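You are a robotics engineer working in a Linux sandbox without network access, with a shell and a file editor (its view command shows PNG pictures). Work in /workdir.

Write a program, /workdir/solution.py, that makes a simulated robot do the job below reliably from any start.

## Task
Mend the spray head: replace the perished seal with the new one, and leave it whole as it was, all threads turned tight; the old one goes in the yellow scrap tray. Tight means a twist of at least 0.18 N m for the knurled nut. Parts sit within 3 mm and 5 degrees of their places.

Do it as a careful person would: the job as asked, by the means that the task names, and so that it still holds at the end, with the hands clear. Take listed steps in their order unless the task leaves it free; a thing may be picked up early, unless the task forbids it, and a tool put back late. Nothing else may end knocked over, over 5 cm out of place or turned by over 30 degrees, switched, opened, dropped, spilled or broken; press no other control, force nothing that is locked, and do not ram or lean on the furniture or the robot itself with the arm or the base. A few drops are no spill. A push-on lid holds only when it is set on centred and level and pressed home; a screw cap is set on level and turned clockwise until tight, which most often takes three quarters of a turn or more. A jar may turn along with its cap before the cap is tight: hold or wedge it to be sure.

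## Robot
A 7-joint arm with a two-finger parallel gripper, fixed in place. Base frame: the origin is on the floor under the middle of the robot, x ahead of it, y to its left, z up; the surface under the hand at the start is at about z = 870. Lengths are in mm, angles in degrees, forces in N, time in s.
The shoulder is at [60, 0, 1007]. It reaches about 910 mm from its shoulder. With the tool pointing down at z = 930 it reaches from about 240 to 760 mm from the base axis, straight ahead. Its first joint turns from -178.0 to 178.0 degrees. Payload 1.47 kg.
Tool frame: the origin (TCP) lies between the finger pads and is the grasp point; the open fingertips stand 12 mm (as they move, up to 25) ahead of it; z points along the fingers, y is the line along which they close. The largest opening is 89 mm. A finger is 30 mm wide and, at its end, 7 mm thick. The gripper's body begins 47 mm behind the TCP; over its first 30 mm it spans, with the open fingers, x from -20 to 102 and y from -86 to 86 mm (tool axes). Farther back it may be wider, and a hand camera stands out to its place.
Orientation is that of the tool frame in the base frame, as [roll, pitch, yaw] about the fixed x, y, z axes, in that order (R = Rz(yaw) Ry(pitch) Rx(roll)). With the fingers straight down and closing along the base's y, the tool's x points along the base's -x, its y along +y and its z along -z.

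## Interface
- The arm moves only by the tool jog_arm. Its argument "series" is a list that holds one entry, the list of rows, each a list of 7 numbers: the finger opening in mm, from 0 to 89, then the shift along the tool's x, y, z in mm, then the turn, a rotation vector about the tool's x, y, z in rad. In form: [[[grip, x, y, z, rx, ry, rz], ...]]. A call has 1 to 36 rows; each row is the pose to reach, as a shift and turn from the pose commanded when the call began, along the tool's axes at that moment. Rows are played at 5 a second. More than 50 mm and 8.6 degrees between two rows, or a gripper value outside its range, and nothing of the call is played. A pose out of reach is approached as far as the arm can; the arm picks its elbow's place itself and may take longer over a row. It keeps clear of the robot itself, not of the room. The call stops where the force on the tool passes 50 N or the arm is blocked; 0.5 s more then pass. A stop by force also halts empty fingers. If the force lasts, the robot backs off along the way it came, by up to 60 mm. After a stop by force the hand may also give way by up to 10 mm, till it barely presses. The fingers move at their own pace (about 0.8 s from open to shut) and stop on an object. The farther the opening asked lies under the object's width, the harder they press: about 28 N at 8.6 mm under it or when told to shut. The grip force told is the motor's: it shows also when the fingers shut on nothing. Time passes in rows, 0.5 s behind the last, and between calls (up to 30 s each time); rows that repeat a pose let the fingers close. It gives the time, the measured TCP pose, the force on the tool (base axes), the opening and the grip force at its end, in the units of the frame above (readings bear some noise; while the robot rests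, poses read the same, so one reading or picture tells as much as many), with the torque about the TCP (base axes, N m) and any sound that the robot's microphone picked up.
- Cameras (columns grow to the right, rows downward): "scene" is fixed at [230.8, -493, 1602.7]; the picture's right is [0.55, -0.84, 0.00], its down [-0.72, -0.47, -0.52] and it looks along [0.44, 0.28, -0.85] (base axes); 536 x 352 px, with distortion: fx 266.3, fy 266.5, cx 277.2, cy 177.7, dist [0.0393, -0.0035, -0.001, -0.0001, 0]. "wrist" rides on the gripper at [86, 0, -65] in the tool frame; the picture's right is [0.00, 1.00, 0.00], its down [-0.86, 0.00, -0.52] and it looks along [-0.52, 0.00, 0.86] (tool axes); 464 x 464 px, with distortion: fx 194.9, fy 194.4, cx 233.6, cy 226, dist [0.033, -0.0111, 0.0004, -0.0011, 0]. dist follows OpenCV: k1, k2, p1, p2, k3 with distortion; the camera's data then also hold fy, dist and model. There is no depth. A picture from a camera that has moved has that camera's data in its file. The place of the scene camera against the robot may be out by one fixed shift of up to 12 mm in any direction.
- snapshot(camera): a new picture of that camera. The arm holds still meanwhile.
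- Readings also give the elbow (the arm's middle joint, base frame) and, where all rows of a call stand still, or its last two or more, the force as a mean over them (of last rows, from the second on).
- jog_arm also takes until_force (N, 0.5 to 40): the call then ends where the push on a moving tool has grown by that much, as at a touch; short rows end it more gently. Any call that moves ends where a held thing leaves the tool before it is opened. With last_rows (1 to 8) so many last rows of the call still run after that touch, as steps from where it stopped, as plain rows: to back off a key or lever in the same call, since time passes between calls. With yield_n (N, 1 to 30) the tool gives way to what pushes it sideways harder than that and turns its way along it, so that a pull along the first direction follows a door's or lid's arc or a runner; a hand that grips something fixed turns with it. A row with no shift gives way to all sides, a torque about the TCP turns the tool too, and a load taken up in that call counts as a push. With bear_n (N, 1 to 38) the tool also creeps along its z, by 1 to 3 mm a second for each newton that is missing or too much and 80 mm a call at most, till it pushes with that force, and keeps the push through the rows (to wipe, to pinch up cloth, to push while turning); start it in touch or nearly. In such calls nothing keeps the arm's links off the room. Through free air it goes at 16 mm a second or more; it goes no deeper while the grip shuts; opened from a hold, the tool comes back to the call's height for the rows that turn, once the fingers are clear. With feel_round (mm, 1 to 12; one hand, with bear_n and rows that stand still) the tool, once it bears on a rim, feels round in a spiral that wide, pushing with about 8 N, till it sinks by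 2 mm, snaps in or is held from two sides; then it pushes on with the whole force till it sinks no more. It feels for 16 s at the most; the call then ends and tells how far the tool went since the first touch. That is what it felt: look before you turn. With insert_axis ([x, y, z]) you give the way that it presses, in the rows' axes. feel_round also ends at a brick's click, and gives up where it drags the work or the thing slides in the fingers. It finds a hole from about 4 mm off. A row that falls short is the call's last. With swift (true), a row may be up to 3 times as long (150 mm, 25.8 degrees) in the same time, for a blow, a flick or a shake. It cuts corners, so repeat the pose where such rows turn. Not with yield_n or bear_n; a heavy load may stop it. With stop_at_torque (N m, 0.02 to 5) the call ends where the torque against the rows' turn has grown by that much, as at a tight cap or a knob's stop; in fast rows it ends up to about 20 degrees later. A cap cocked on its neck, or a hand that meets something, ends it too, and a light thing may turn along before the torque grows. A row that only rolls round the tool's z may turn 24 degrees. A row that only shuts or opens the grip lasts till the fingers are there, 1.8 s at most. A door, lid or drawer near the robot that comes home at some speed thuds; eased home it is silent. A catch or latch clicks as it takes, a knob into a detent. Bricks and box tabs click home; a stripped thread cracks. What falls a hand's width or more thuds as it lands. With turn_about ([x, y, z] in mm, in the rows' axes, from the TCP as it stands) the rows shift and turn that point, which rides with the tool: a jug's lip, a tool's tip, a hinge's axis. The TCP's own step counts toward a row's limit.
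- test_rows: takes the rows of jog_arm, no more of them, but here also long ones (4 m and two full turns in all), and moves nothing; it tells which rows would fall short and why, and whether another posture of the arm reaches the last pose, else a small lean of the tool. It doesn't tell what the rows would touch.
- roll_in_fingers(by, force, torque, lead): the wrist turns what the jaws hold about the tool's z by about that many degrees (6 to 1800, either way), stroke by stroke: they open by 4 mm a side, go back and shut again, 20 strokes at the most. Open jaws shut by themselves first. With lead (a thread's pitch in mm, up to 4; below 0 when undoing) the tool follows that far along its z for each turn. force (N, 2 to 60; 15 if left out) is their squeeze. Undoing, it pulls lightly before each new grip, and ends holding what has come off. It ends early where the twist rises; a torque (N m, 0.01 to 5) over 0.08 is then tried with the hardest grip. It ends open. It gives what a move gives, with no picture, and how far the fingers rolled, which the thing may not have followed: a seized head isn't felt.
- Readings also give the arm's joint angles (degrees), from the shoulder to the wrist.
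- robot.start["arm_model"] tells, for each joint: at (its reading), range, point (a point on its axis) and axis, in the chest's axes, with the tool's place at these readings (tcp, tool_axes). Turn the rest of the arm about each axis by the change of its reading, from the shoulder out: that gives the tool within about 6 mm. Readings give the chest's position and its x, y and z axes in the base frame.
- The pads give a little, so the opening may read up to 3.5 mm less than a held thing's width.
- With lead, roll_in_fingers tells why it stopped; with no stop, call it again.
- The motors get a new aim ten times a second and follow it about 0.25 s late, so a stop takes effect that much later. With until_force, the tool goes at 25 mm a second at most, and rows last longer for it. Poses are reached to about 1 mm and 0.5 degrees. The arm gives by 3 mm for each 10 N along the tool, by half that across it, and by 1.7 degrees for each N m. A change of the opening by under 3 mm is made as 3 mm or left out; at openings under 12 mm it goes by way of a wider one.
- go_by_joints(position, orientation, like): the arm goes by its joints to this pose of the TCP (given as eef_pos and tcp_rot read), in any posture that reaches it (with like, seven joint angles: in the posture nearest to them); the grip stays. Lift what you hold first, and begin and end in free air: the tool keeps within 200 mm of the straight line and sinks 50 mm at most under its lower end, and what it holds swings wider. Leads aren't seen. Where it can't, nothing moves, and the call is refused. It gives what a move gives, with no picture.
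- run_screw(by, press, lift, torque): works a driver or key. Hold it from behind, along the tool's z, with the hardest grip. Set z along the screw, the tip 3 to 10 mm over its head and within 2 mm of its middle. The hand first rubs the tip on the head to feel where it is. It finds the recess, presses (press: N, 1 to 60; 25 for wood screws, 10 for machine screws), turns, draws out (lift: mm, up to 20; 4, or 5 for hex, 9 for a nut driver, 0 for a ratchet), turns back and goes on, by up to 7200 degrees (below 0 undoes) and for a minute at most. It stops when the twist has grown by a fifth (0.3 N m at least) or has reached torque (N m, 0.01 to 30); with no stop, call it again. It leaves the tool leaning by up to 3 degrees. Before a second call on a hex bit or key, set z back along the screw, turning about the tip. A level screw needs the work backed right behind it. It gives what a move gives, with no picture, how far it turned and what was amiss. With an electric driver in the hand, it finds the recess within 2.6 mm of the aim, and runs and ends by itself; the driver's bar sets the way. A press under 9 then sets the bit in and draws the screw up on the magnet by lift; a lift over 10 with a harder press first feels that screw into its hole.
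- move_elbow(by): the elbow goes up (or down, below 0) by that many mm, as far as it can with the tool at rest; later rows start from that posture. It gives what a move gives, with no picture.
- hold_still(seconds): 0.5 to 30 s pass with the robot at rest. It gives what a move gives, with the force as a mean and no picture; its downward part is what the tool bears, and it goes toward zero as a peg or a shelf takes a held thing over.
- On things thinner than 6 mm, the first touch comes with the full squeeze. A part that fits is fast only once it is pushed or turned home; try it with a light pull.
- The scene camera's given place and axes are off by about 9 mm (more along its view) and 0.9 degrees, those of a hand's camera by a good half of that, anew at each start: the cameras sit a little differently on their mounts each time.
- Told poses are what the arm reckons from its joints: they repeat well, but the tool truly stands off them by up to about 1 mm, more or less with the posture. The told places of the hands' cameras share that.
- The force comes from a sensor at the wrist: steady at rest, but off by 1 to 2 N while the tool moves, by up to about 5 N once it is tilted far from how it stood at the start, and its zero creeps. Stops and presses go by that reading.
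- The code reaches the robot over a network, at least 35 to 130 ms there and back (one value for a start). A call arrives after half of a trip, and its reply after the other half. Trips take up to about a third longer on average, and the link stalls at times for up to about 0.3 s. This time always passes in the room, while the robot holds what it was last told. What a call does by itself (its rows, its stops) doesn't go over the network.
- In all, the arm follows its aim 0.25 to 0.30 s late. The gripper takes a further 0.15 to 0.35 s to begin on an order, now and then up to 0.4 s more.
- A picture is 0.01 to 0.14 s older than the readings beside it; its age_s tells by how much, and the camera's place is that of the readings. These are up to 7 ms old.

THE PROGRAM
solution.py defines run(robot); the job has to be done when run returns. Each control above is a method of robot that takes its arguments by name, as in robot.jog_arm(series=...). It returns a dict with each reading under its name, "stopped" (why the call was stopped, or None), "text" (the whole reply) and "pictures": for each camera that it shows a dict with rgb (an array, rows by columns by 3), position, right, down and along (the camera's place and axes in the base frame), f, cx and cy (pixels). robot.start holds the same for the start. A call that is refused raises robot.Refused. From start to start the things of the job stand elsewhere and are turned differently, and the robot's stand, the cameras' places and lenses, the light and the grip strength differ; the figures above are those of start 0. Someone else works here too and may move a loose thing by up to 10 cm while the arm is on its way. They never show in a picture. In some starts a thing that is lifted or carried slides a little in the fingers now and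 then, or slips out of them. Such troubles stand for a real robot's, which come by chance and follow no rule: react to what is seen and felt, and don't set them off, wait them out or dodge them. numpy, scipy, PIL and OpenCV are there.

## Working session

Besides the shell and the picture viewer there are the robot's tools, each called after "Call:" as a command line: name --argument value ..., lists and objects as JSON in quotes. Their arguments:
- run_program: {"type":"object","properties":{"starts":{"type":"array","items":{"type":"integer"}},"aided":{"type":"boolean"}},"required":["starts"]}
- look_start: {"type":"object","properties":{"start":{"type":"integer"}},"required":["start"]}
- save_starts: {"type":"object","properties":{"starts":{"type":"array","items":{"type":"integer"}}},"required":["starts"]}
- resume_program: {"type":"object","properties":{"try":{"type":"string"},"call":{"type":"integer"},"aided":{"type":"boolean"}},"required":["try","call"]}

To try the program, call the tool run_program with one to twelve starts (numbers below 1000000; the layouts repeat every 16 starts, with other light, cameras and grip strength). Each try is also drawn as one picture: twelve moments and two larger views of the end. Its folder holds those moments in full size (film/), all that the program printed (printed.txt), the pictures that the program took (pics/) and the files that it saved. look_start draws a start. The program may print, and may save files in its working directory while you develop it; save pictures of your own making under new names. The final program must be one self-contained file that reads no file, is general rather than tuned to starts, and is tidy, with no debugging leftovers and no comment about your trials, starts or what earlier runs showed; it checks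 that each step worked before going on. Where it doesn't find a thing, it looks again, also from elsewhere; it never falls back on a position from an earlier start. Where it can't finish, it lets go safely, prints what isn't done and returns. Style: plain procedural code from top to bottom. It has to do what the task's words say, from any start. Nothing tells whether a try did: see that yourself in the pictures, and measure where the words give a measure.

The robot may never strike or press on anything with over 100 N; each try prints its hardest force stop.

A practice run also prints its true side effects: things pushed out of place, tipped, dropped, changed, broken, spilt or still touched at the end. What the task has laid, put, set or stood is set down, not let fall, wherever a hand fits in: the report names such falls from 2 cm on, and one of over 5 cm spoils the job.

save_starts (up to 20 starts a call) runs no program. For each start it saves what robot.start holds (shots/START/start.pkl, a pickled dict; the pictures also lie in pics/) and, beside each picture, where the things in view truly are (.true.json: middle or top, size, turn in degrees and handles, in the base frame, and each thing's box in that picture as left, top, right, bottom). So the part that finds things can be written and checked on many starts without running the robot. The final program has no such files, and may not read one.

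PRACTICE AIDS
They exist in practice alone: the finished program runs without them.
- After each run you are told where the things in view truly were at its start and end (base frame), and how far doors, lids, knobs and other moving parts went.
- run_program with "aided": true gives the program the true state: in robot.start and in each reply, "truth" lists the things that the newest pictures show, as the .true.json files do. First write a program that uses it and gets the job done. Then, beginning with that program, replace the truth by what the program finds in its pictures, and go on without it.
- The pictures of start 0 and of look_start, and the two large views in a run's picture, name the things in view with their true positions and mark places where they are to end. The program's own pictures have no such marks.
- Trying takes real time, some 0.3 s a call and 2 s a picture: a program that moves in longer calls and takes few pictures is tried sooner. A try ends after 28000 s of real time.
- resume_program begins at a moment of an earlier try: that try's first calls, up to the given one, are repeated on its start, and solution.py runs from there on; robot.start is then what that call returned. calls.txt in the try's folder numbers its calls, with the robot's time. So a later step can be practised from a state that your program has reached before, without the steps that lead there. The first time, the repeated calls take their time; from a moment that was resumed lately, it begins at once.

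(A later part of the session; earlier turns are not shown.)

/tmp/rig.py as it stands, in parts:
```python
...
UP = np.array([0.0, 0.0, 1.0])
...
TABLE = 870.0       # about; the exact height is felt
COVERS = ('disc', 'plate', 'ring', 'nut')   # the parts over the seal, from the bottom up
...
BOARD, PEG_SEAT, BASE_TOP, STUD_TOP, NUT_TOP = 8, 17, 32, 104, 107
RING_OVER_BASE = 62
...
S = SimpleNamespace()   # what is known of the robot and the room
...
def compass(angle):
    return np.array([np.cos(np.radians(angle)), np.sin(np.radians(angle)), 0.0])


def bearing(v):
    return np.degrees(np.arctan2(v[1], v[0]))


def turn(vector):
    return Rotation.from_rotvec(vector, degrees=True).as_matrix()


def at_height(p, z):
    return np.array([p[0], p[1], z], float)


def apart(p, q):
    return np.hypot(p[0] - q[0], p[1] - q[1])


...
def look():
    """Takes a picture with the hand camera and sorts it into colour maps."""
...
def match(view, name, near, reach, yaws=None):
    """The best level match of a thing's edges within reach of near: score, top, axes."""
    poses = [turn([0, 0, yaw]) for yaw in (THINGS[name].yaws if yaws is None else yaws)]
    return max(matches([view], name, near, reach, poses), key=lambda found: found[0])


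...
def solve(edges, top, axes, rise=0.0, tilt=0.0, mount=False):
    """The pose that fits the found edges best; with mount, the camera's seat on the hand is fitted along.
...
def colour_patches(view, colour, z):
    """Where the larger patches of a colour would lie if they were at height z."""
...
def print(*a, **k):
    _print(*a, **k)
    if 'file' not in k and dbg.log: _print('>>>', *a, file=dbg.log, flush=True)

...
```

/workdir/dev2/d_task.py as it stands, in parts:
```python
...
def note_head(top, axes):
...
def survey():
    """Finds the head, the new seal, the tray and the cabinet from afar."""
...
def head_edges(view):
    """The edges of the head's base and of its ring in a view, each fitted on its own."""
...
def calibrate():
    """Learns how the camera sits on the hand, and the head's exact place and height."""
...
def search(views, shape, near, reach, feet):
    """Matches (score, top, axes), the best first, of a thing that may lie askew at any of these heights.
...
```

```bash
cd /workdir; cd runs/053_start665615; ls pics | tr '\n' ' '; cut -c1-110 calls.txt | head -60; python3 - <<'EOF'
from PIL import Image; import glob
fs=sorted(glob.glob('pics/*_wrist.png'))[:12]
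im=Image.new('RGB',(464*4,464*3))
for k,f in enumerate(fs): im.paste(Image.open(f),(464*(k%4),464*(k//4)))
im.save('/tmp/m.png'); print(fs)
EOF
```

```text
000_scene.json 000_scene.png 000_wrist.json 000_wrist.png 002_wrist.json 002_wrist.png 006_wrist.json 006_wrist.png 009_wrist.json 009_wrist.png 012_wrist.json 012_wrist.png 015_wrist.json 015_wrist.png 026_wrist.json 026_wrist.png 029_wrist.json 029_wrist.png 033_wrist.json 033_wrist.png 037_wrist.json 037_wrist.png 039_wrist.json 039_wrist.png 043_wrist.json 043_wrist.png 046_wrist.json 046_wrist.png 050_wrist.json 050_wrist.png 053_wrist.json 053_wrist.png 056_wrist.json 056_wrist.png 060_wrist.json 060_wrist.png 063_wrist.json 063_wrist.png 067_wrist.json 067_wrist.png 071_wrist.json 071_wrist.png 073_wrist.json 073_wrist.png 077_wrist.json 077_wrist.png 080_wrist.json 080_wrist.png 084_wrist.json 084_wrist.png 087_wrist.json 087_wrist.png 090_wrist.json 090_wrist.png 094_wrist.json 094_wrist.png 097_wrist.json 097_wrist.png 101_wrist.json 101_wrist.png 104_wrist.json 104_wrist.png 106_wrist.json 106_wrist.png 1 2.6 s jog_arm
2 2.7 s snapshot
3 4.5 s move_elbow
4 5.8 s jog_arm
5 5.9 s snapshot
6 7.9 s jog_arm
7 9.3 s jog_arm
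8 9.4 s snapshot
9 11.8 s jog_arm
10 11.9 s snapshot
11 14.9 s jog_arm
12 16.4 s jog_arm
13 16.5 s snapshot
14 23.2 s jog_arm
15 25.0 s jog_arm
16 26.5 s jog_arm
17 31.6 s jog_arm
18 35.9 s jog_arm
19 37.6 s jog_arm
20 38.5 s move_elbow
21 38.6 s snapshot
22 40.6 s jog_arm
23 41.9 s jog_arm
24 42.0 s snapshot
25 43.8 s move_elbow
26 45.0 s jog_arm
27 45.1 s snapshot
28 47.4 s jog_arm
29 48.9 s jog_arm
30 49.0 s snapshot
31 51.1 s jog_arm
32 51.2 s snapshot
33 57.9 s jog_arm
34 58.9 s move_elbow
35 59.0 s snapshot
36 60.9 s jog_arm
37 62.0 s jog_arm
38 62.1 s snapshot
39 63.7 s move_elbow
40 64.9 s jog_arm
41 65.0 s snapshot
42 67.2 s jog_arm
43 68.7 s jog_arm
44 68.8 s snapshot
45 71.0 s jog_arm
46 71.1 s snapshot
47 77.8 s jog_arm
48 78.8 s move_elbow
49 78.9 s snapshot
50 80.8 s jog_arm
51 81.9 s jog_arm
52 82.0 s snapshot
53 83.5 s move_elbow
54 84.8 s jog_arm
55 84.9 s snapshot
56 87.2 s jog_arm
57 88.7 s jog_arm
58 88.8 s snapshot
59 90.8 s jog_arm
60 91.0 s snapshot
['pics/000_wrist.png', 'pics/002_wrist.png', 'pics/006_wrist.png', 'pics/009_wrist.png', 'pics/012_wrist.png', 'pics/015_wrist.png', 'pics/026_wrist.png', 'pics/029_wrist.png', 'pics/033_wrist.png', 'pics/037_wrist.png', 'pics/039_wrist.png', 'pics/043_wrist.png']
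```

View /tmp/m.png

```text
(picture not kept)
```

```bash
cd /workdir/dev2; cat b_vision.py; cat ../runs/053_start665615/pics/$(ls ../runs/053_start665615/pics | grep json | sed -n 8p)
```

```text
# ---------------------------------------------------------------- seeing

def look():
    """Takes a picture with the hand camera and sorts it into colour maps."""
    picture = S.robot.snapshot(camera='wrist')['pictures']['wrist']
    keep(picture)  #D
    rgb = np.asarray(picture['rgb'], np.float32)
    pixels = rgb.reshape(-1, 3)
    bright = pixels.max(1)
    grey = pixels[(bright > 40) & (bright < 235) & (pixels.min(1) > 0.65 * bright)]
    if len(grey):
        rgb = rgb / np.median(grey / grey.mean(1, keepdims=True), 0)
    r, g, b = cv2.split(cv2.GaussianBlur(rgb, (0, 0), 0.6))
    level = np.maximum(np.maximum(r, g), b) + 20
    reddish, yellowish = r - g, 1.6 * (g - b)
    brown = np.maximum(np.minimum(reddish, yellowish) - 0.15 * abs(reddish - yellowish), 0)
    maps = {'red': r - np.maximum(g, b), 'green': g - np.maximum(r, b), 'blue': b - np.maximum(r, g),
            'yellow': np.minimum(r, g) - b, 'brown': 200 * brown / level, 'dark': -level, 'level': level}
    view = SimpleNamespace(
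        maps=maps, eye=np.array(picture['position'], float), dist=np.array(picture['dist'], float),
        axes=np.c_[picture['right'], picture['down'], picture['along']],
        lens=np.array([[picture['f'], 0, picture['cx']], [0, picture['fy'], picture['cy']], [0, 0, 1]]))
    view.rgb = picture['rgb']  #D
    maps['open'] = open_sight(view)
    return view


def camera(view, mount=None):
    """Place and axes of the camera, corrected by how it truly sits on its mount."""
    mount = S.mount if mount is None else mount
    return view.eye + view.axes @ mount[:3], view.axes @ turn(mount[3:])


def project(view, points, mount=None):
    eye, axes = camera(view, mount)
    q = (points - eye) @ axes
    x, y = np.moveaxis(q[..., :2] / np.maximum(q[..., 2:], 1), -1, 0)
    r2 = np.minimum(x * x + y * y, 3.5)
    k1, k2, p1, p2, k3 = view.dist
    s = 1 + r2 * (k1 + r2 * (k2 + r2 * k3))
    bent = np.stack([x * s + 2 * p1 * x * y + p2 * (r2 + 2 * x * x),
                     y * s + 2 * p2 * x * y + p1 * (r2 + 2 * y * y)], -1)
    return bent * np.diag(view.lens)[:2] + view.lens[:2, 2]


def sight_line(view, pixel):
    eye, axes = camera(view)
    ray = axes @ np.r_[cv2.undistortPoints(np.array([[pixel]], float), view.lens, view.dist).ravel(), 1]
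    return eye, ray / np.linalg.norm(ray)


def sample(view, name, pixels):
    mode = 'constant' if name == 'open' else 'nearest'
    return map_coordinates(view.maps[name], [pixels[..., 1], pixels[..., 0]], order=1, mode=mode)


def open_sight(view):
    """1 where the picture shows the room, 0 where it shows the hand itself."""
    place, axes = measured()
    y, z = S.reading['finger_gap'] / 2, fingertip(S.reading['finger_gap'])
    links = ((15, [(y - 0.5, z), (y + 8, z), (y - 0.5, z - 14), (y + 8, z - 14)]),
             (15, [(y - 0.5, z - 13), (y + 14, z - 13), (y - 0.5, z - 45), (y + 14, z - 45)]),
             (16, [(y, z - 42), (y + 21, z - 42), (17, -55), (y + 42, -55)]))
    mask = np.zeros(view.maps['level'].shape, np.float32)
    mask[3:int(0.8 * len(mask)), 3:-3] = 1
    for side, (half, corners) in product((1, -1), links):
        points = np.array([[x, side * a, b] for x in (-half, half) for a, b in corners])
        cv2.fillConvexPoly(mask, cv2.convexHull(project(view, place + points @ axes.T).astype(np.int32)), 0)
    return mask if S.calibrated else cv2.erode(mask, np.ones((25, 25), np.uint8))


def outline(view, name, top, axes):
    """The edges of a thing that this view would show: points and tangents in the base frame."""
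    shape, eye = THINGS[name], (camera(view)[0] - top) @ axes
    if shape.on_rim:
        points, one, other = np.hsplit(shape.edges, 3)
        sense = np.sign(((eye - points) * one).sum(1)) - np.sign(((eye - points) * other).sum(1))
        tangents = (sense[:, None] * np.cross(one, other))[sense != 0]
        return top + points[sense != 0] @ axes.T, tangents / np.linalg.norm(tangents, axis=1, keepdims=True) @ axes.T
    points, normals, depths = shape.edges[:, :3].copy(), shape.edges[:, 3:] * [1, 1, 0], shape.edges[:, 5]
    facing = ((eye - points) * normals).sum(1) > 0
    points[:, 2] -= facing * depths
    tangents = np.cross(UP, normals)
    graze = np.cross(tangents, eye - points)
    graze /= np.linalg.norm(graze, axis=1, keepdims=True)
    points += shape.rounding * (graze - normals + np.where(facing, 1, -1)[:, None] * UP)
    sharp = ~(facing & (depths < 0))
    return top + points[sharp] @ axes.T, tangents[sharp] @ axes.T


def plan(view, name, centre, half, step=1.0):
    """A colour map as seen from straight above, on the level square about centre."""
    x, y = np.meshgrid(np.arange(-half, half + 1) * step, np.arange(-half, half + 1) * step)
    return sample(view, name, project(view, centre + np.stack([x, y, 0 * x], -1)))


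def edge_field(view, colour, centre, half):
    """In plan, which way a colour grows: arrows that are about 1 long at a clear edge."""
    blur = 0.6 if colour in ('dark', 'level') else 1.2
    gy, gx = np.gradient(cv2.GaussianBlur(plan(view, colour, centre, half), (0, 0), blur))
    weight = plan(view, 'open', centre, half) / (np.hypot(gx, gy) + 0.025 * plan(view, 'level', centre, half))
    return gx * weight, gy * weight


def matches(views, name, near, reach, poses):
    """Yields a thing's best match (score, top, axes) for each pose in each cell within reach of near."""
    shape = THINGS[name]
    half = int(reach + shape.radius + 60)
    fields = [(view, camera(view)[0], *edge_field(view, shape.colour, near, half)) for view in views]
    cell = min(int(reach), 20)
    cells = np.arange(-int((reach - 1) // (2 * cell)), int((reach - 1) // (2 * cell)) + 1) * 2 * cell
    for dx, dy, axes in product(cells, cells, poses):
        centre, score = near + [dx, dy, 0], 0
        for view, eye, gx, gy in fields:
            points, tangents = outline(view, name, centre, axes)
            spots = (eye + (points - eye) * (near[2] - eye[2]) / (points[:, 2:] - eye[2]) - near)[:, :2]
            i, j = np.clip(np.rint(spots).astype(int) + half - cell, 0, 2 * (half - cell)).T
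            x, y = (sliding_window_view(g, (2 * cell + 1, 2 * cell + 1))[j, i] for g in (gx, gy))
            if shape.on_rim:
                tangents = tangents - (points - eye) * tangents[:, 2:] / (points[:, 2:] - eye[2])
                tangents /= np.linalg.norm(tangents, axis=1, keepdims=True)
            tx, ty = tangents.T[:2, :, None, None].astype(np.float32)
            fits = tx * y - ty * x
            if shape.colour == 'level':
                fits = abs(fits) - abs(tx * x + ty * y)
                one_sided = np.hypot(((tx - tx.mean()) * fits).mean(0), ((ty - ty.mean()) * fits).mean(0))
                score = score - 0.7 * one_sided / len(views)
            score = score + fits.mean(0) / len(views)
        j, i = np.unravel_index(score.argmax(), score.shape)
        yield score[j, i], centre + [i - cell, j - cell, 0], axes


def match(view, name, near, reach, yaws=None):
    """The best level match of a thing's edges within reach of near: score, top, axes."""
    poses = [turn([0, 0, yaw]) for yaw in (THINGS[name].yaws if yaws is None else yaws)]
    return max(matches([view], name, near, reach, poses), key=lambda found: found[0])


def find_edges(view, name, top, axes, reach, over=0):
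    """Pairs a thing's expected edge points with the sharpest edge within reach pixels across them.

    The thing stands over top by over; the points are given from top, in its axes.
    """
    points, tangents = outline(view, name, top + over * axes[:, 2], axes)
    pixels = project(view, points)
    along = project(view, points + tangents) - pixels
    across = np.c_[-along[:, 1], along[:, 0]] / np.linalg.norm(along, axis=1, keepdims=True)
    steps = np.arange(-reach - 1, reach + 1.01, 0.25)
    profile = sample(view, THINGS[name].colour, pixels[:, None] + steps[:, None] * across[:, None])
    fall = -4 * gaussian_filter1d(profile, 2.0, axis=1, order=1, mode='nearest')
    if THINGS[name].colour == 'level':
        fall = abs(fall)
    k = fall[:, 3:-3].argmax(1) + 3
    before, peak, after = (fall[np.arange(len(k)), k + d] for d in (-1, 0, 1))
    shift = steps[k] + 0.125 * (before - after) / np.minimum(before - 2 * peak + after, -1e-6)
    shown = sample(view, 'open', pixels) > 0.99
    found = shown & (peak > np.maximum(before, after)) & (peak > 0.025 * sample(view, 'level', pixels))
    return SimpleNamespace(view=view, name=name, over=over, points=(points[found] - top) @ axes,
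                           across=across[found], pixels=(pixels + shift[:, None] * across)[found],
                           agree=(found & (abs(shift) < 0.8)).sum() / max(shown.sum(), len(shown) / 2))


def solve(edges, top, axes, rise=0.0, tilt=0.0, mount=False):
    """The pose that fits the found edges best; with mount, the camera's seat on the hand is fitted along.

    rise and tilt tell by about how much the height and the lean may differ from those given.
    """
    spread = np.r_[50, 50, rise, tilt, tilt, 20, np.array([6, 6, 6, 0.6, 0.6, 0.6]) * mount]
    free = spread > 0

    def unpack(values):
        change = np.zeros(12)
        change[free] = values
        return top + change[:3], turn(change[3:6]) @ axes, S.mount + change[6:]

    def misfit(values):
        place, turned, seat = unpack(values)
        errors = [((project(e.view, place + e.points @ turned.T, seat) - e.pixels) * e.across).sum(1) for e in edges]
        return np.r_[0.4 * np.arcsinh(np.concatenate(errors) / 0.4),
                     0.6 * (values + np.r_[np.zeros(6), S.mount][free]) / spread[free]]

    top, axes, S.mount = unpack(least_squares(misfit, np.zeros(free.sum()), max_nfev=40, ftol=1e-4).x)
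    return top, axes


def refine(view, name, top, axes, rise=0.0, tilt=0.0, reaches=(4, 2.5, 1.5, 1.5)):
    """Fits a thing to its edges in the view: top, axes and the share of its edges that agree."""
    for reach in reaches:
        top, axes = solve([find_edges(view, name, top, axes, reach)], top, axes, rise, tilt)
    return top, axes, find_edges(view, name, top, axes, 1.5).agree


def colour_patches(view, colour, z):
    """Where the larger patches of a colour would lie if they were at height z."""
    mask = (view.maps[colour] > 0.25 * view.maps['level']) & (view.maps['open'] > 0)
    count, _, stats, centres = cv2.connectedComponentsWithStats(mask.astype(np.uint8))
    places = []
    for i in sorted(range(1, count), key=lambda k: -stats[k, 4])[:6]:
        eye, ray = sight_line(view, centres[i])
        if stats[i, 4] > 25 and ray[2] < -0.2:
            places.append(eye + ray * (z - eye[2]) / ray[2])
    return places


def dark_discs(view):
    """Sight lines to round dark spots on a light ground, with their angular radius."""
    grey = view.maps['level'] - 20
    ground = cv2.morphologyEx(grey, cv2.MORPH_CLOSE, np.ones((41, 41), np.uint8))
    depth = cv2.distanceTransform(cv2.resize(((grey < 0.42 * ground) & (ground > 50)).astype(np.uint8), None,
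                                             fx=2, fy=2), cv2.DIST_L2, 5) / 2
    count, labels = cv2.connectedComponents((depth > 2.2).astype(np.uint8))
    discs = []
    for i in range(1, count):
        rows, columns = np.nonzero(labels == i)
        inner = depth[rows, columns]
        core = inner > 0.75 * inner.max()
        pixel = np.array([columns[core].mean(), rows[core].mean()]) / 2 - 0.25
        if len(rows) < 36 * inner.max() ** 2 and sample(view, 'open', pixel[None])[0] > 0.99:
            eye, ray = sight_line(view, pixel)
            discs.append((eye, ray, inner.max() / view.lens[0, 0] * (ray @ camera(view)[1][:, 2])))
    return discs


def find_cabinet(views):
    """The wall cabinet, as the upright plane on which the dark discs form its grid of knobs.

    Returns the direction in which it faces and the foot of one column of knobs, or None.
    """
    discs = [disc for view in views for disc in dark_discs(view)]
    if len(discs) < 8:
        return None
    eyes, rays, sizes = map(np.array, zip(*discs))
    depths = np.arange(-60.0, 260.0, 2.0)
    best = (12, None)
    for angle in bearing(SHOULDER - S.head) + np.arange(-75, 76):
        out, along = compass(angle), compass(angle + 90)
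        ranges = ((S.head - eyes) @ out - depths[:, None]) / np.minimum(rays @ out, -0.01)
        points = eyes - S.head + ranges[..., None] * rays
        weights = np.exp(-(abs(points[..., 2:] - KNOB_ROWS).min(-1) / 12) ** 2) * (abs(ranges * sizes - 12) < 4)
        phase = np.angle((weights * np.exp(2j * np.pi * (points @ along) / KNOB_PITCH)).sum(1))
        column = phase * KNOB_PITCH / (2 * np.pi)
        aside = (points @ along - column[:, None] + KNOB_PITCH / 2) % KNOB_PITCH - KNOB_PITCH / 2
        scores = (weights * np.exp(-(aside / 12) ** 2)).sum(1)
        k = scores.argmax()
        if scores[k] > best[0]:
            best = (scores[k], (out, S.head - depths[k] * out + column[k] * along))
    dbg.cab = best[0]  #D
    return best[1]
{"position": [364.2, -28.1, 1053.2], "right": [0.7029, 0.7113, -0.0007], "down": [0.3459, -0.3409, 0.8742], "along": [0.6215, -0.6147, -0.4857], "f": 194.9, "cx": 233.6, "cy": 226.0, "fy": 194.4, "dist": [0.033, -0.0111, 0.0004, -0.0011, 0], "model": "radial", "age_s": 0.035}
```

```bash
cd /workdir/dev2; cat > t33.py <<'EOF'
import json,glob,sys
from PIL import Image
src=''.join(open(f'/workdir/dev2/{f}.py').read() for f in ('a_head','b_vision','c_move','d_task'))
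exec(src)
np.set_printoptions(suppress=True,precision=2,linewidth=200)
dbg=SimpleNamespace()
def keep(p): pass
def note(*a): print('   ',*[round(float(x),2) if isinstance(x,(float,np.floating)) else x for x in a])
def load(f,gap=76):
    j=json.load(open(f+'.json')); j['rgb']=np.array(Image.open(f+'.png').convert('RGB'))
    cam=np.c_[j['right'],j['down'],j['along']]
    rel=np.array([[0,1,0],[-0.857,0,-0.515],[-0.515,0,0.857]]).T
    u,_,vt=np.linalg.svd(cam@rel.T); axes=u@vt
    S.reading={'eef_pos':np.array(j['position'])-axes@[86,0,-65],'tcp_rot':Rotation.from_matrix(axes).as_euler('xyz',True),'finger_gap':gap}
    S.robot=SimpleNamespace(snapshot=lambda camera:{'pictures':{'wrist':j}})
    return look()
def reset():
    vars(S).clear(); S.mount=np.zeros(6); S.calibrated=False; S.table=TABLE; S.stack={'old seal',*COVERS}; S.solids={}; S.tops={}
if __name__=='__main__':
    reset(); d='/workdir/runs/053_start665615/pics/'
    for n in (2,6,9,12,15,26,29,33,37,39,43,60,77,94):
        v=load(d+'%03d_wrist'%n); print(n)
        for near in colour_patches(v,'red',S.table+BASE_TOP)[:2]:
            s,top,axes=match(v,'base',near,40); r=match(v,'ring',top+RING_OVER_BASE*UP,8)
            big=match(v,'ring',top+RING_OVER_BASE*UP,19)
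            print('  near',near,'base',round(float(s),2),top,round(bearing(axes[:,0])),'ring',round(float(r[0]),2),r[1]-top,'wide',round(float(big[0]),2),big[1]-top)
EOF
python3 t33.py; grep -h -A3 '===== calibrate' ../runs/0[345]*/log.txt >/dev/null; for f in ../runs/0[345]*/log.txt; do awk '/===== calibrate/{p=1} p&&/^spot base/{print $3; exit}' $f; done | sort -n | tr '\n' ' '
```

```text
2
  near [ 504.41 -194.7   902.  ] base 0.6 [ 524.41 -193.7   902.  ] 55 ring 0.53 [ 8. -6. 62.] wide 0.53 [ 9. -6. 62.]
  near [671.55  98.19 902.  ] base 0.22 [674.55  86.19 902.  ] 45 ring 0.04 [-8.  1. 62.] wide 0.11 [-19.  12.  62.]
6
  near [ 501.55 -196.79  902.  ] base 0.62 [ 521.55 -197.79  902.  ] 50 ring 0.57 [ 8. -5. 62.] wide 0.57 [ 8. -5. 62.]
  near [666.04  85.91 902.  ] base 0.26 [666.04  73.91 902.  ] 40 ring 0.08 [-8.  8. 62.] wide 0.13 [-19.   6.  62.]
9
  near [ 508.92 -191.85  902.  ] base 0.57 [ 528.92 -193.85  902.  ] 50 ring 0.48 [ 8. -2. 62.] wide 0.5 [12. -3. 62.]
  near [674.    91.24 902.  ] base 0.07 [694.   111.24 902.  ] 150 ring 0.0 [ 8.  4. 62.] wide 0.02 [ 19. -19.  62.]
12
  near [ 502.67 -194.41  902.  ] base 0.55 [ 522.67 -193.41  902.  ] 55 ring 0.58 [ 8. -5. 62.] wide 0.58 [ 8. -5. 62.]
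  near [660.38  99.24 902.  ] base 0.22 [660.38  79.24 902.  ] 40 ring 0.13 [-8. -1. 62.] wide 0.15 [-14.  -6.  62.]
15
  near [ 510.46 -193.37  902.  ] base 0.52 [ 530.46 -195.37  902.  ] 45 ring 0.44 [ 8.  2. 62.] wide 0.47 [11.  2. 62.]
26
  near [ 505.94 -186.    902.  ] base 0.57 [ 521.94 -200.    902.  ] 50 ring 0.29 [ 8. -8. 62.] wide 0.32 [ 19. -19.  62.]
  near [ 588.49 -193.3   902.  ] base 0.23 [ 583.49 -201.3   902.  ] 105 ring 0.11 [ 8. -8. 62.] wide 0.11 [ 9. -9. 62.]
29
  near [ 508.68 -187.26  902.  ] base 0.65 [ 525.68 -199.26  902.  ] 50 ring 0.52 [ 7. -4. 62.] wide 0.52 [ 7. -4. 62.]
  near [646.33  68.65 902.  ] base 0.16 [666.33  72.65 902.  ] 145 ring 0.01 [-1.  4. 62.] wide 0.06 [ 19. -19.  62.]
33
  near [ 507.26 -189.69  902.  ] base 0.67 [ 526.26 -201.69  902.  ] 50 ring 0.5 [ 4. -5. 62.] wide 0.5 [ 4. -5. 62.]
  near [666.4   77.37 902.  ] base 0.32 [672.4   62.37 902.  ] 135 ring -0.02 [-6.  8. 62.] wide 0.16 [-19.  18.  62.]
37
  near [ 501.77 -196.62  902.  ] base 0.4 [ 521.77 -207.62  902.  ] 135 ring 0.31 [ 8.  8. 62.] wide 0.36 [12.  7. 62.]
  near [   8.8 -739.8  902. ] base 0.15 [  28.8 -759.8  902. ] 65 ring 0.08 [ 6. -8. 62.] wide 0.09 [  2. -19.  62.]
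39
  near [ 505.96 -185.11  902.  ] base 0.64 [ 523.96 -197.11  902.  ] 50 ring 0.59 [ 5. -4. 62.] wide 0.59 [ 5. -4. 62.]
  near [ 578.47 -183.14  902.  ] base 0.16 [ 561.47 -163.14  902.  ] 40 ring 0.14 [ 8. -5. 62.] wide 0.14 [10. -6. 62.]
43
  near [ 506.23 -185.1   902.  ] base 0.58 [ 521.23 -200.1   902.  ] 45 ring 0.27 [ 8. -8. 62.] wide 0.32 [ 19. -18.  62.]
  near [ 589.89 -193.01  902.  ] base 0.23 [ 579.89 -203.01  902.  ] 110 ring 0.08 [ 8. -1. 62.] wide 0.09 [10. -2. 62.]
60
  near [ 506.26 -185.44  902.  ] base 0.58 [ 521.26 -201.44  902.  ] 45 ring 0.29 [ 8. -8. 62.] wide 0.32 [ 12. -10.  62.]
  near [ 589.38 -192.73  902.  ] base 0.24 [ 587.38 -201.73  902.  ] 105 ring 0.1 [ 7. -6. 62.] wide 0.1 [ 7. -6. 62.]
77
  near [ 505.89 -185.36  902.  ] base 0.58 [ 521.89 -200.36  902.  ] 50 ring 0.28 [ 8. -8. 62.] wide 0.33 [ 18. -18.  62.]
94
  near [ 506.21 -185.4   902.  ] base 0.58 [ 521.21 -200.4   902.  ] 45 ring 0.28 [ 8. -8. 62.] wide 0.33 [ 19. -17.  62.]
0.45 0.48 0.49 0.53 0.55 0.55 0.55 0.55 0.55 0.56 0.56 0.57 0.58 0.58 0.58 0.58 0.59 0.59 0.59 0.59 0.59 0.59 0.6 0.6 0.6 0.6 0.6 0.6 0.6 0.6 0.6 0.6 0.6 0.62 0.62 0.62 0.62 0.62 0.63 0.63 0.63 0.63 0.63 0.63 0.63 0.63 0.63 0.63 0.63 0.63 0.63 0.63 0.63 0.64 0.64 0.64 0.64 0.64 0.64 0.64 0.64 0.64 0.64 0.64 0.64 0.64 0.64 0.64 0.65 0.65 0.65 0.65 0.65 0.65 0.65 0.66 0.66 0.67 0.67 0.67 0.68 0.68 
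```

```bash
cd /workdir/dev2; cat > t34.py <<'EOF'
exec(open('t33.py').read().split("if __name__")[0])
reset(); d='/workdir/runs/053_start665615/pics/'
note_head(np.array([522.,-198,902]),turn([0,0,49])); edges=[]
for n in (26,2,6,9,12,29,33,39,43):
    v=load(d+'%03d_wrist'%n)
    edges+=head_edges(v); top,axes=solve(edges,at_height(S.head,S.table+BASE_TOP),S.head_axes,1,mount=True); note_head(top,axes); print(n,top,S.mount)
import re
M={}
for f in sorted(glob.glob('/workdir/runs/0[345]*/log.txt')):
    m=re.findall(r'^calibrate .*\[([^\]]*)\]$',open(f).read(),re.M)
    if m: M[f.split('start')[1].split('/')[0]]=list(map(float,m[-1].split()))
M=np.array(list(M.values())); print(len(M),'sd',M.std(0),'min',M.min(0),'max',M.max(0))
EOF
python3 t34.py; awk '/===== survey/,/===== unscrew/' ../runs/043_start2031/log.txt | grep -vE '^  #|^travel' | cut -c1-150
```

```text
    head_edges [ 516.03 -192.87  914.  ] [0.82 0.74]
26 [ 514.84 -192.86  902.27] [ 0.03 -8.29  4.75  0.52 -0.15 -0.27]
    head_edges [ 515.97 -196.47  901.06] [0.78 0.76]
2 [ 518.51 -193.91  902.27] [ 1.38 -6.83  7.63  0.48 -0.04 -0.3 ]
    head_edges [ 517.77 -194.16  902.69] [0.8  0.76]
6 [ 518.16 -193.15  902.25] [ 0.21 -7.61  7.13  0.4   0.28 -0.32]
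    head_edges [ 519.71 -193.21  900.6 ] [0.85 0.74]
9 [ 518.22 -192.99  902.25] [ 0.33 -7.81  7.09  0.36  0.28 -0.34]
    head_edges [ 519.47 -193.51  900.4 ] [0.76 0.85]
12 [ 518.23 -193.29  902.27] [ 0.35 -7.61  7.14  0.38  0.24 -0.32]
    head_edges [ 517.61 -192.95  902.67] [0.82 0.79]
29 [ 518.38 -192.88  902.27] [ 0.64 -7.88  7.16  0.33  0.26 -0.35]
    head_edges [ 518.71 -192.33  901.86] [0.88 0.76]
33 [ 518.86 -192.86  902.19] [ 1.27 -8.23  7.2   0.23  0.2  -0.41]
    head_edges [ 518.6  -192.96  902.41] [0.84 0.85]
39 [ 518.75 -192.86  902.2 ] [ 1.19 -8.22  7.16  0.24  0.2  -0.4 ]
    head_edges [ 518.77 -192.38  902.2 ] [0.84 0.71]
43 [ 518.89 -192.82  902.14] [ 1.04 -7.87  7.26  0.29  0.24 -0.39]
56 sd [3.88 4.13 6.02 0.3  0.36 0.34] min [ -9.63  -7.11 -15.81  -0.84  -0.55  -0.75] max [ 7.82  9.97 13.04  0.63  1.03  0.62]
===== survey after call 0
#3 pic 1
spot base 0.62 [ 517.97 -185.11  902.  ]
spot new seal 0.64 [ 464.21 -298.57  895.  ]
spot tray 0.76 [ 384.62 -331.47  896.  ]
#6 pic 2
spot base 0.58 [ 516.13 -187.63  902.  ]
spot new seal 0.65 [ 462.13 -300.18  895.  ]
spot tray 0.78 [ 381.21 -331.86  896.  ]
#9 pic 3
spot base 0.46 [ 518.5  -186.93  902.  ]
spot new seal 0.71 [ 467.99 -297.23  895.  ]
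spot tray 0.77 [ 389.38 -328.57  896.  ]
#11 pic 4
spot base 0.63 [ 516.91 -183.82  902.  ]
spot new seal 0.68 [ 463.27 -297.24  895.  ]
spot tray 0.78 [ 383.64 -329.16  896.  ]
cabinet 134.92 28.95 head n 114.0 seal n 74.55
===== pick_side after call 11
===== calibrate after call 11
#14 pic 5
spot base 0.58 [ 515.46 -183.95  902.  ]
head_edges [ 516.7  -184.41  905.45] [0.81 0.61]
calibrate [ 515.31 -183.73  902.01] [0.82 0.74] [-0.   -0.37  0.29  0.69 -0.08 -0.14]
#16 pic 6
head_edges [ 514.1  -184.73  904.91] [0.79 0.78]
calibrate [ 518.56 -194.28  902.34] [0.82 0.72 0.79 0.79] [-4.66  4.36  8.74  0.64 -0.22 -0.03]
#18 pic 7
head_edges [ 517.43 -194.81  901.89] [0.82 0.79]
calibrate [ 517.56 -193.16  901.59] [0.82 0.71 0.79 0.8  0.82 0.79] [-3.69  2.41  8.2   0.53 -0.38  0.06]
#20 pic 8
head_edges [ 517.11 -193.66  901.94] [0.74 0.68]
calibrate [ 516.97 -193.27  901.89] [0.82 0.71 0.79 0.82 0.82 0.78 0.74 0.72] [-4.33  2.06  7.88  0.42 -0.35  0.08]
cabinet 135.07 31.84 head n 114.0 seal n 77.97
stance [495.0, 0.0] room 52.82
#27 pic 9
head_edges [ 516.87 -193.19  902.44] [0.74 0.49]
calibrate [ 516.91 -193.22  901.58] [0.82 0.71 0.79 0.82 0.82 0.76 0.74 0.74 0.74 0.85] [-4.71  2.15  8.32  0.51 -0.26  0.04]
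cabinet 135.08 31.69 head n 114.0 seal n 77.89
spot tray 0.76 [ 380.79 -331.71  895.58]
spot new seal 0.67 [ 460.59 -301.86  894.58]
===== unscrew after call 27
```

```bash
cd /workdir/dev2; cp -r /workdir/dev2 /workdir/dev2_v9; cat > t35.py <<'EOF'
import json,glob,sys,re,pickle,collections,time
D=sys.argv[3] if len(sys.argv)>3 else '/workdir/dev2'
src=''.join(open(f'{D}/{f}.py').read() for f in ('a_head','b_vision','c_move','d_task'))
exec(src)
np.set_printoptions(suppress=True,precision=1,linewidth=200)
dbg=SimpleNamespace(); LOG=[]
def keep(p): pass
def note(*a): LOG.append(' '.join(str(round(float(x),2) if isinstance(x,(float,np.floating)) else x) for x in a))
class Out(Exception): pass
_look=look
def look():
    if not Q: raise Out('more pictures wanted')
    j=dict(Q.pop(0)); A=np.c_[j['right'],j['down'],j['along']]
    eye=np.array(j['position'])+A@TRUE[:3]; A=A@turn(TRUE[3:])
    A=A@turn(ERR[3:]).T; j['position']=eye-A@ERR[:3]; j['right'],j['down'],j['along']=A.T
    S.reading={'eef_pos':j['eef_pos'],'tcp_rot':j['tcp_rot'],'finger_gap':j['gap']}
    S.robot=SimpleNamespace(snapshot=lambda camera:{'pictures':{'wrist':j}})
    return _look()
def overview(*a,**k): return look()
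def travel(*a,**k): pass
def lift_elbow(): pass
def touch_nut(): return TAB+NUT_TOP
part,scale=int(sys.argv[1]),float(sys.argv[2]); res=collections.Counter(); seen=set(); k=0
for f in sorted(glob.glob('/workdir/runs/0[345]*/log.txt')):
    t=open(f).read(); d=f[:-7]; st=d.split('start')[1]
    if '===== unscrew' not in t or st in seen or '>>>' in t.split('===== unscrew')[0]: continue
    seen.add(st); k+=1
    if k%2!=part: continue
    a=t.split('===== calibrate')[0]; b=t.split('===== calibrate')[1].split('===== unscrew')[0]
    ck=pickle.load(open(d+'ck_%s.pkl'%re.search(r'===== unscrew after call (\d+)',t)[1],'rb')); TRUE,TAB=ck['mount'],ck['table']
    pics=[[pickle.load(open(d+f'x_{n}.pkl','rb')) for n in re.findall(r' pic (\d+)',x)] for x in (a,b)]
    rng=np.random.default_rng(int(st[:-1])); ERR=rng.normal(size=6)*[4,4,6,.33,.33,.33]*scale
    vars(S).clear(); S.mount=np.zeros(6); S.calibrated=False; S.table=TABLE; S.stack={'old seal',*COVERS}; S.solids={}; S.tops={}; S.out=compass(180); S.side=ck['side']; LOG.clear()
    try:
        Q=pics[0]; survey(); first=S.head-ck['head']; knobs=(np.r_[S.solids['cabinet'][:2],0]-np.r_[ck['solids']['cabinet'][:2],0])@ck['out']
        Q=pics[1]; calibrate(); e=apart(S.head,ck['head']); r='ok' if e<1 else 'OFF'
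        msg=f'{e:.1f} first {first[:2]} knobs {knobs:.0f} spot '+' '.join(l.split()[2] for l in LOG if l.startswith('spot base'))
    except (Retry,GiveUp,Out) as e:
        r='FAIL'; msg=str(e)+' | '+' | '.join(LOG[-9:])
    res[r]+=1; print(st,ERR,r,msg,flush=True)
print(res)
EOF
export OMP_NUM_THREADS=1 OPENBLAS_NUM_THREADS=1
(timeout 500 python3 t35.py 0 2 > /tmp/a.txt 2>&1 &) ; time timeout 500 python3 t35.py 1 2 > /tmp/b.txt 2>&1; sleep 8; cat /tmp/a.txt /tmp/b.txt | cut -c1-420
```

```text
301/ [  3.2 -12.9 -22.   -0.7  -0.   -1.2] FAIL more pictures wanted | spot base 0.63 [ 640.3 -221.1  902. ] | spot new seal 0 None | spot tray 0 None | spot base 0.53 [ 647.5 -242.9  902. ] | spot new seal 0.59 [ 577.9 -347.7  895. ] | spot tray 0.77 [ 502.3 -376.7  896. ] | spot base 0.59 [ 647.8 -231.4  902. ] | spot new seal 0.71 [ 579.9 -334.   895. ] | spot tray 0.85 [ 503.7 -363.9  896. ]
303/ [ -6.1  -3.6 -10.5   0.2  -0.4   1.1] ok 0.0 first [11.4  7. ] knobs -1 spot 0.61 0.67 0.57 0.5 0.61
305/ [13.5 -7.2 12.6  0.1  0.4 -1. ] FAIL more pictures wanted | spot base 0.6 [ 616.  -179.3  902. ] | spot new seal 0 None | spot tray 0 None | spot base 0.47 [ 618.9 -175.1  902. ] | spot new seal 0.61 [ 573.2 -284.3  895. ] | spot tray 0.73 [ 490.3 -313.9  896. ] | spot base 0.55 [ 613.8 -178.2  902. ] | spot new seal 0.7 [ 567.4 -286.9  895. ] | spot tray 0.79 [ 487.2 -317.5  896. ]
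307/ [-1.6  6.   4.4 -0.2 -0.7 -0.8] ok 0.1 first [-8.2 13.9] knobs 28 spot 0.62 0.64 0.54 0.64 0.61
311/ [ 3.4  5.8  0.7  0.6 -0.1 -0.4] ok 0.0 first [-4.3 -3. ] knobs 1 spot 0.56 0.63 0.52 0.59 0.66
402/ [  1.7  -8.9 -25.7   0.4  -1.5   0.4] ok 0.0 first [22.2 19. ] knobs -12 spot 0.62 0.72 0.61 0.65 0.64
404/ [ 3.2 -4.9  5.5  0.6  0.2 -0. ] ok 0.0 first [ 6.1 -8. ] knobs -6 spot 0.56 0.52 0.35 0.58 0.44
406/ [13.  -7.9 -8.  -1.  -0.9  1. ] ok 0.1 first [ 7.8 -8.4] knobs -8 spot 0.58 0.65 0.56 0.57 0.61
410/ [-2.6 -0.7 10.3 -1.   0.4 -0.8] ok 0.0 first [-17.7  -3. ] knobs 5 spot 0.57 0.67 0.56 0.61 0.65
413/ [  9.3 -10.5  -7.4  -0.8   1.5   0.5] ok 0.0 first [  6.3 -24.7] knobs -21 spot 0.5 0.59 0.52 0.58 0.61
415/ [  0.5  11.3 -14.3   0.6  -0.4  -1. ] FAIL more pictures wanted | spot base 0.5 [ 502.7 -175.   902. ] | spot new seal 0 None | spot tray 0 None | spot base 0.58 [ 507.3 -190.8  902. ] | spot new seal 0.68 [ 456.  -296.3  895. ] | spot tray 0.83 [ 381.  -325.5  896. ] | spot base 0.45 [ 507.8 -180.3  902. ] | spot new seal 0.76 [ 459.1 -287.1  895. ] | spot tray 0.65 [ 384.8 -315.8  896. ]
2009/ [  9.  -14.4  14.1  -0.4  -0.8   0.3] FAIL more pictures wanted | spot base 0.45 [626.1 -98.7 902. ] | spot new seal 0.61 [ 580.9 -214.7  895. ] | spot tray 0.68 [ 504.8 -171.6  896. ] | spot base 0.27 [618.6 -91.9 902. ] | spot new seal 0.68 [ 576.1 -195.8  895. ] | spot tray 0.67 [ 497.5 -158.6  896. ] | spot base 0.54 [620.1 -88.  902. ] | spot new seal 0.65 [ 572.9 -205.6  895. ] | spot tray 0.69 [ 498.2 -1
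2030/ [ -1.7   5.1 -16.4   1.7  -0.3  -0.4] ok 0.0 first [17.7 -3.2] knobs -13 spot 0.61 0.56 0.41 0.59 0.64
2038/ [  3.8 -15.3  26.4  -0.2   0.   -0. ] FAIL more pictures wanted | spot base 0.46 [ 560.3 -219.4  902. ] | spot new seal 0.59 [ 538.1 -330.3  895. ] | spot tray 0.66 [ 452.1 -364.   896. ] | spot base 0.34 [ 567.9 -203.5  902. ] | spot new seal 0.68 [ 549.3 -304.5  895. ] | spot tray 0.61 [ 463. -336.  896.] | spot base 0.54 [ 557.9 -202.4  902. ] | spot new seal 0.65 [ 536.2 -314.3  895. ] | spot tray 0.66 [ 44
2043/ [-8.  -2.7  4.5 -0.8  0.4 -1.7] ok 0.0 first [-12.7   5.1] knobs 4 spot 0.61 0.69 0.61 0.57 0.65
2067/ [  8.5  17.9 -15.4   0.1  -0.1  -0.3] FAIL more pictures wanted | spot base 0.53 [ 490.9 -341.6  902. ] | spot new seal 0.61 [ 412.1 -450.9  895. ] | spot tray 0.73 [ 341.  -481.6  896. ] | spot base 0.36 [ 470.6 -346.5  902. ] | spot new seal 0.69 [ 399.2 -458.8  895. ] | spot tray 0.76 [ 327.6 -489.3  896. ] | spot base 0.62 [ 488.9 -350.   902. ] | spot new seal 0.65 [ 410.  -459.2  895. ] | spot tray 0.74 [
212/ [ -3.2 -11.3  14.6   0.2   0.7  -0.1] FAIL more pictures wanted | spot base 0.49 [ 657.5 -163.7  902. ] | spot new seal 0 None | spot tray 0 None | spot base 0.34 [ 657.  -148.7  902. ] | spot new seal 0.57 [ 580.7 -277.9  895. ] | spot tray 0.69 [ 497.8 -308.9  896. ] | spot base 0.52 [ 653.6 -153.9  902. ] | spot new seal 0.67 [ 576.2 -282.   895. ] | spot tray 0.67 [ 491.8 -314.   896. ]
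215/ [ 2.7 -2.8 -2.3  0.2 -0.7 -1.3] ok 0.0 first [5.6 3.9] knobs -2 spot 0.54 0.6 0.49 0.56 0.6
Counter({'ok': 11, 'FAIL': 7})
300/ [-2.3 -7.5 -0.6 -0.  -0.1 -0.5] ok 0.0 first [12.5 -0.7] knobs -7 spot 0.56 0.53 0.32 0.58 0.57
302/ [ -0.2  -5.2 -28.7  -0.1  -0.3   1.1] FAIL more pictures wanted | spot base 0.63 [653.4   3.7 902. ] | spot new seal 0 None | spot tray 0.51 [520.6 -48.  896. ] | spot base 0.54 [642.6 -25.1 902. ] | spot new seal 0.69 [ 545.2 -164.3  895. ] | spot tray 0.75 [515.8 -74.  896. ] | spot base 0.57 [654.2 -10.1 902. ] | spot new seal 0.78 [ 552.3 -151.5  895. ] | spot tray 0.82 [522.9 -60.6 896. ]
304/ [-8.7 -2.6 -0.8  0.  -0.3 -0.4] ok 0.0 first [11.   7.6] knobs -0 spot 0.57 0.52 0.35 0.58 0.62
306/ [-7.5 -4.7 -3.5 -1.5  1.4 -0.8] ok 0.1 first [-2.8  1.4] knobs 15 spot 0.67 0.63 0.46 0.65 0.57
308/ [  9.5   2.1 -17.8   0.   -0.    0.5] ok 0.1 first [ -5.3 -13.9] knobs -8 spot 0.61 0.56 0.36 0.63 0.55
401/ [-6.8  0.8 10.9 -0.7 -0.3 -1.1] ok 0.0 first [-1.7 17.2] knobs 9 spot 0.6 0.58 0.4 0.61 0.64
403/ [ 5.3  5.9 -4.3  0.2  0.6  0.5] ok 0.0 first [-4.9 -8. ] knobs -2 spot 0.64 0.65 0.59 0.66 0.66
405/ [  1.3  18.6 -12.1  -0.   -1.1  -0.9] FAIL more pictures wanted | spot base 0.45 [ 412.3 -409.7  902. ] | spot new seal 0.19 [917.5 276.  895. ] | spot tray 0 None | spot base 0.54 [ 413.1 -421.7  902. ] | spot new seal 0.59 [ 339.2 -520.4  895. ] | spot tray 0.75 [ 267.4 -549.9  896. ] | spot base 0.61 [ 419.  -419.3  902. ] | spot new seal 0.71 [ 345.  -515.7  895. ] | spot tray 0.71 [ 274.6 -545.   896. ]
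409/ [-4.5 -5.8 -1.7  0.8  0.5 -0.5] ok 0.0 first [14.1  3. ] knobs -11 spot 0.53 0.61 0.51 0.56 0.53
412/ [-7.4  0.   3.2 -1.2 -0.2 -0.3] FAIL more pictures wanted | spot base 0.64 [ 631.5 -121.4  902. ] | spot new seal 0 None | spot tray 0 None | spot base 0.54 [ 633.9 -117.9  902. ] | spot new seal 0.62 [ 584.7 -218.   895. ] | spot tray 0.68 [ 600.4 -291.   896. ] | spot base 0.58 [ 633.4 -120.6  902. ] | spot new seal 0.72 [ 585.6 -222.   895. ] | spot tray 0.75 [ 601.9 -294.5  896. ]
414/ [-11.1  -6.3  13.4  -0.    0.6   1.1] FAIL more pictures wanted | spot base 0.42 [652.3 -31.5 902. ] | spot new seal 0 None | spot tray 0.47 [511.8 -70.8 896. ] | spot base 0.54 [640.6  -8.4 902. ] | spot new seal 0.68 [ 534.8 -157.2  895. ] | spot tray 0.72 [502.4 -59.  896. ] | spot base 0.56 [644.4 -15.5 902. ] | spot new seal 0.76 [ 533.9 -166.8  895. ] | spot tray 0.76 [501.3 -66.9 896. ]
400005/ [-0.6 -5.6  1.1 -0.   0.5 -0.4] ok 0.0 first [ 3.6 -6.1] knobs -6 spot 0.21 0.07 0.62 0.62 0.53 0.6 0.56
2021/ [-0.6 -5.5 -9.5  0.7 -0.  -0.3] ok 0.0 first [15.3 -8.2] knobs -16 spot 0.18 0.07 0.54 0.64 0.52 0.6 0.6
2031/ [ 0.8  3.6  9.3  0.2 -0.  -0.2] ok 0.0 first [-5.  5.] knobs 4 spot 0.63 0.59 0.46 0.63 0.61
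2039/ [14.7  5.6 12.6 -0.2 -1.   0.6] ok 0.0 first [-17.8   7.4] knobs 13 spot 0.56 0.54 0.36 0.59 0.66
2053/ [-1.1 10.  -5.4  1.6 -0.2  0. ] ok 0.0 first [6.3 0.2] knobs -3 spot 0.16 0.07 0.56 0.65 0.54 0.64 0.62
2085/ [-10.6  11.   -0.5  -0.8  -0.    0.6] FAIL more pictures wanted | spot base 0.66 [ 417.4 -421.8  902. ] | spot new seal 0.18 [868.5 254.1 895. ] | spot tray 0 None | spot base 0.55 [ 411.2 -416.1  902. ] | spot new seal 0.59 [ 338.7 -518.   895. ] | spot tray 0.75 [ 266.1 -551.8  896. ] | spot base 0.65 [ 416.2 -421.5  902. ] | spot new seal 0.7 [ 343.8 -527.9  895. ] | spot tray 0.82 [ 269.  -561.1  896. ]
213/ [ 1.9 -7.9 -3.   0.3  0.1 -1.2] ok 0.0 first [10.3 -7.2] knobs -13 spot 0.21 0.06 0.57 0.67 0.57 0.65 0.55
Counter({'ok': 13, 'FAIL': 5})
real	3m42.988s
user	3m28.797s
sys	0m3.806s
```

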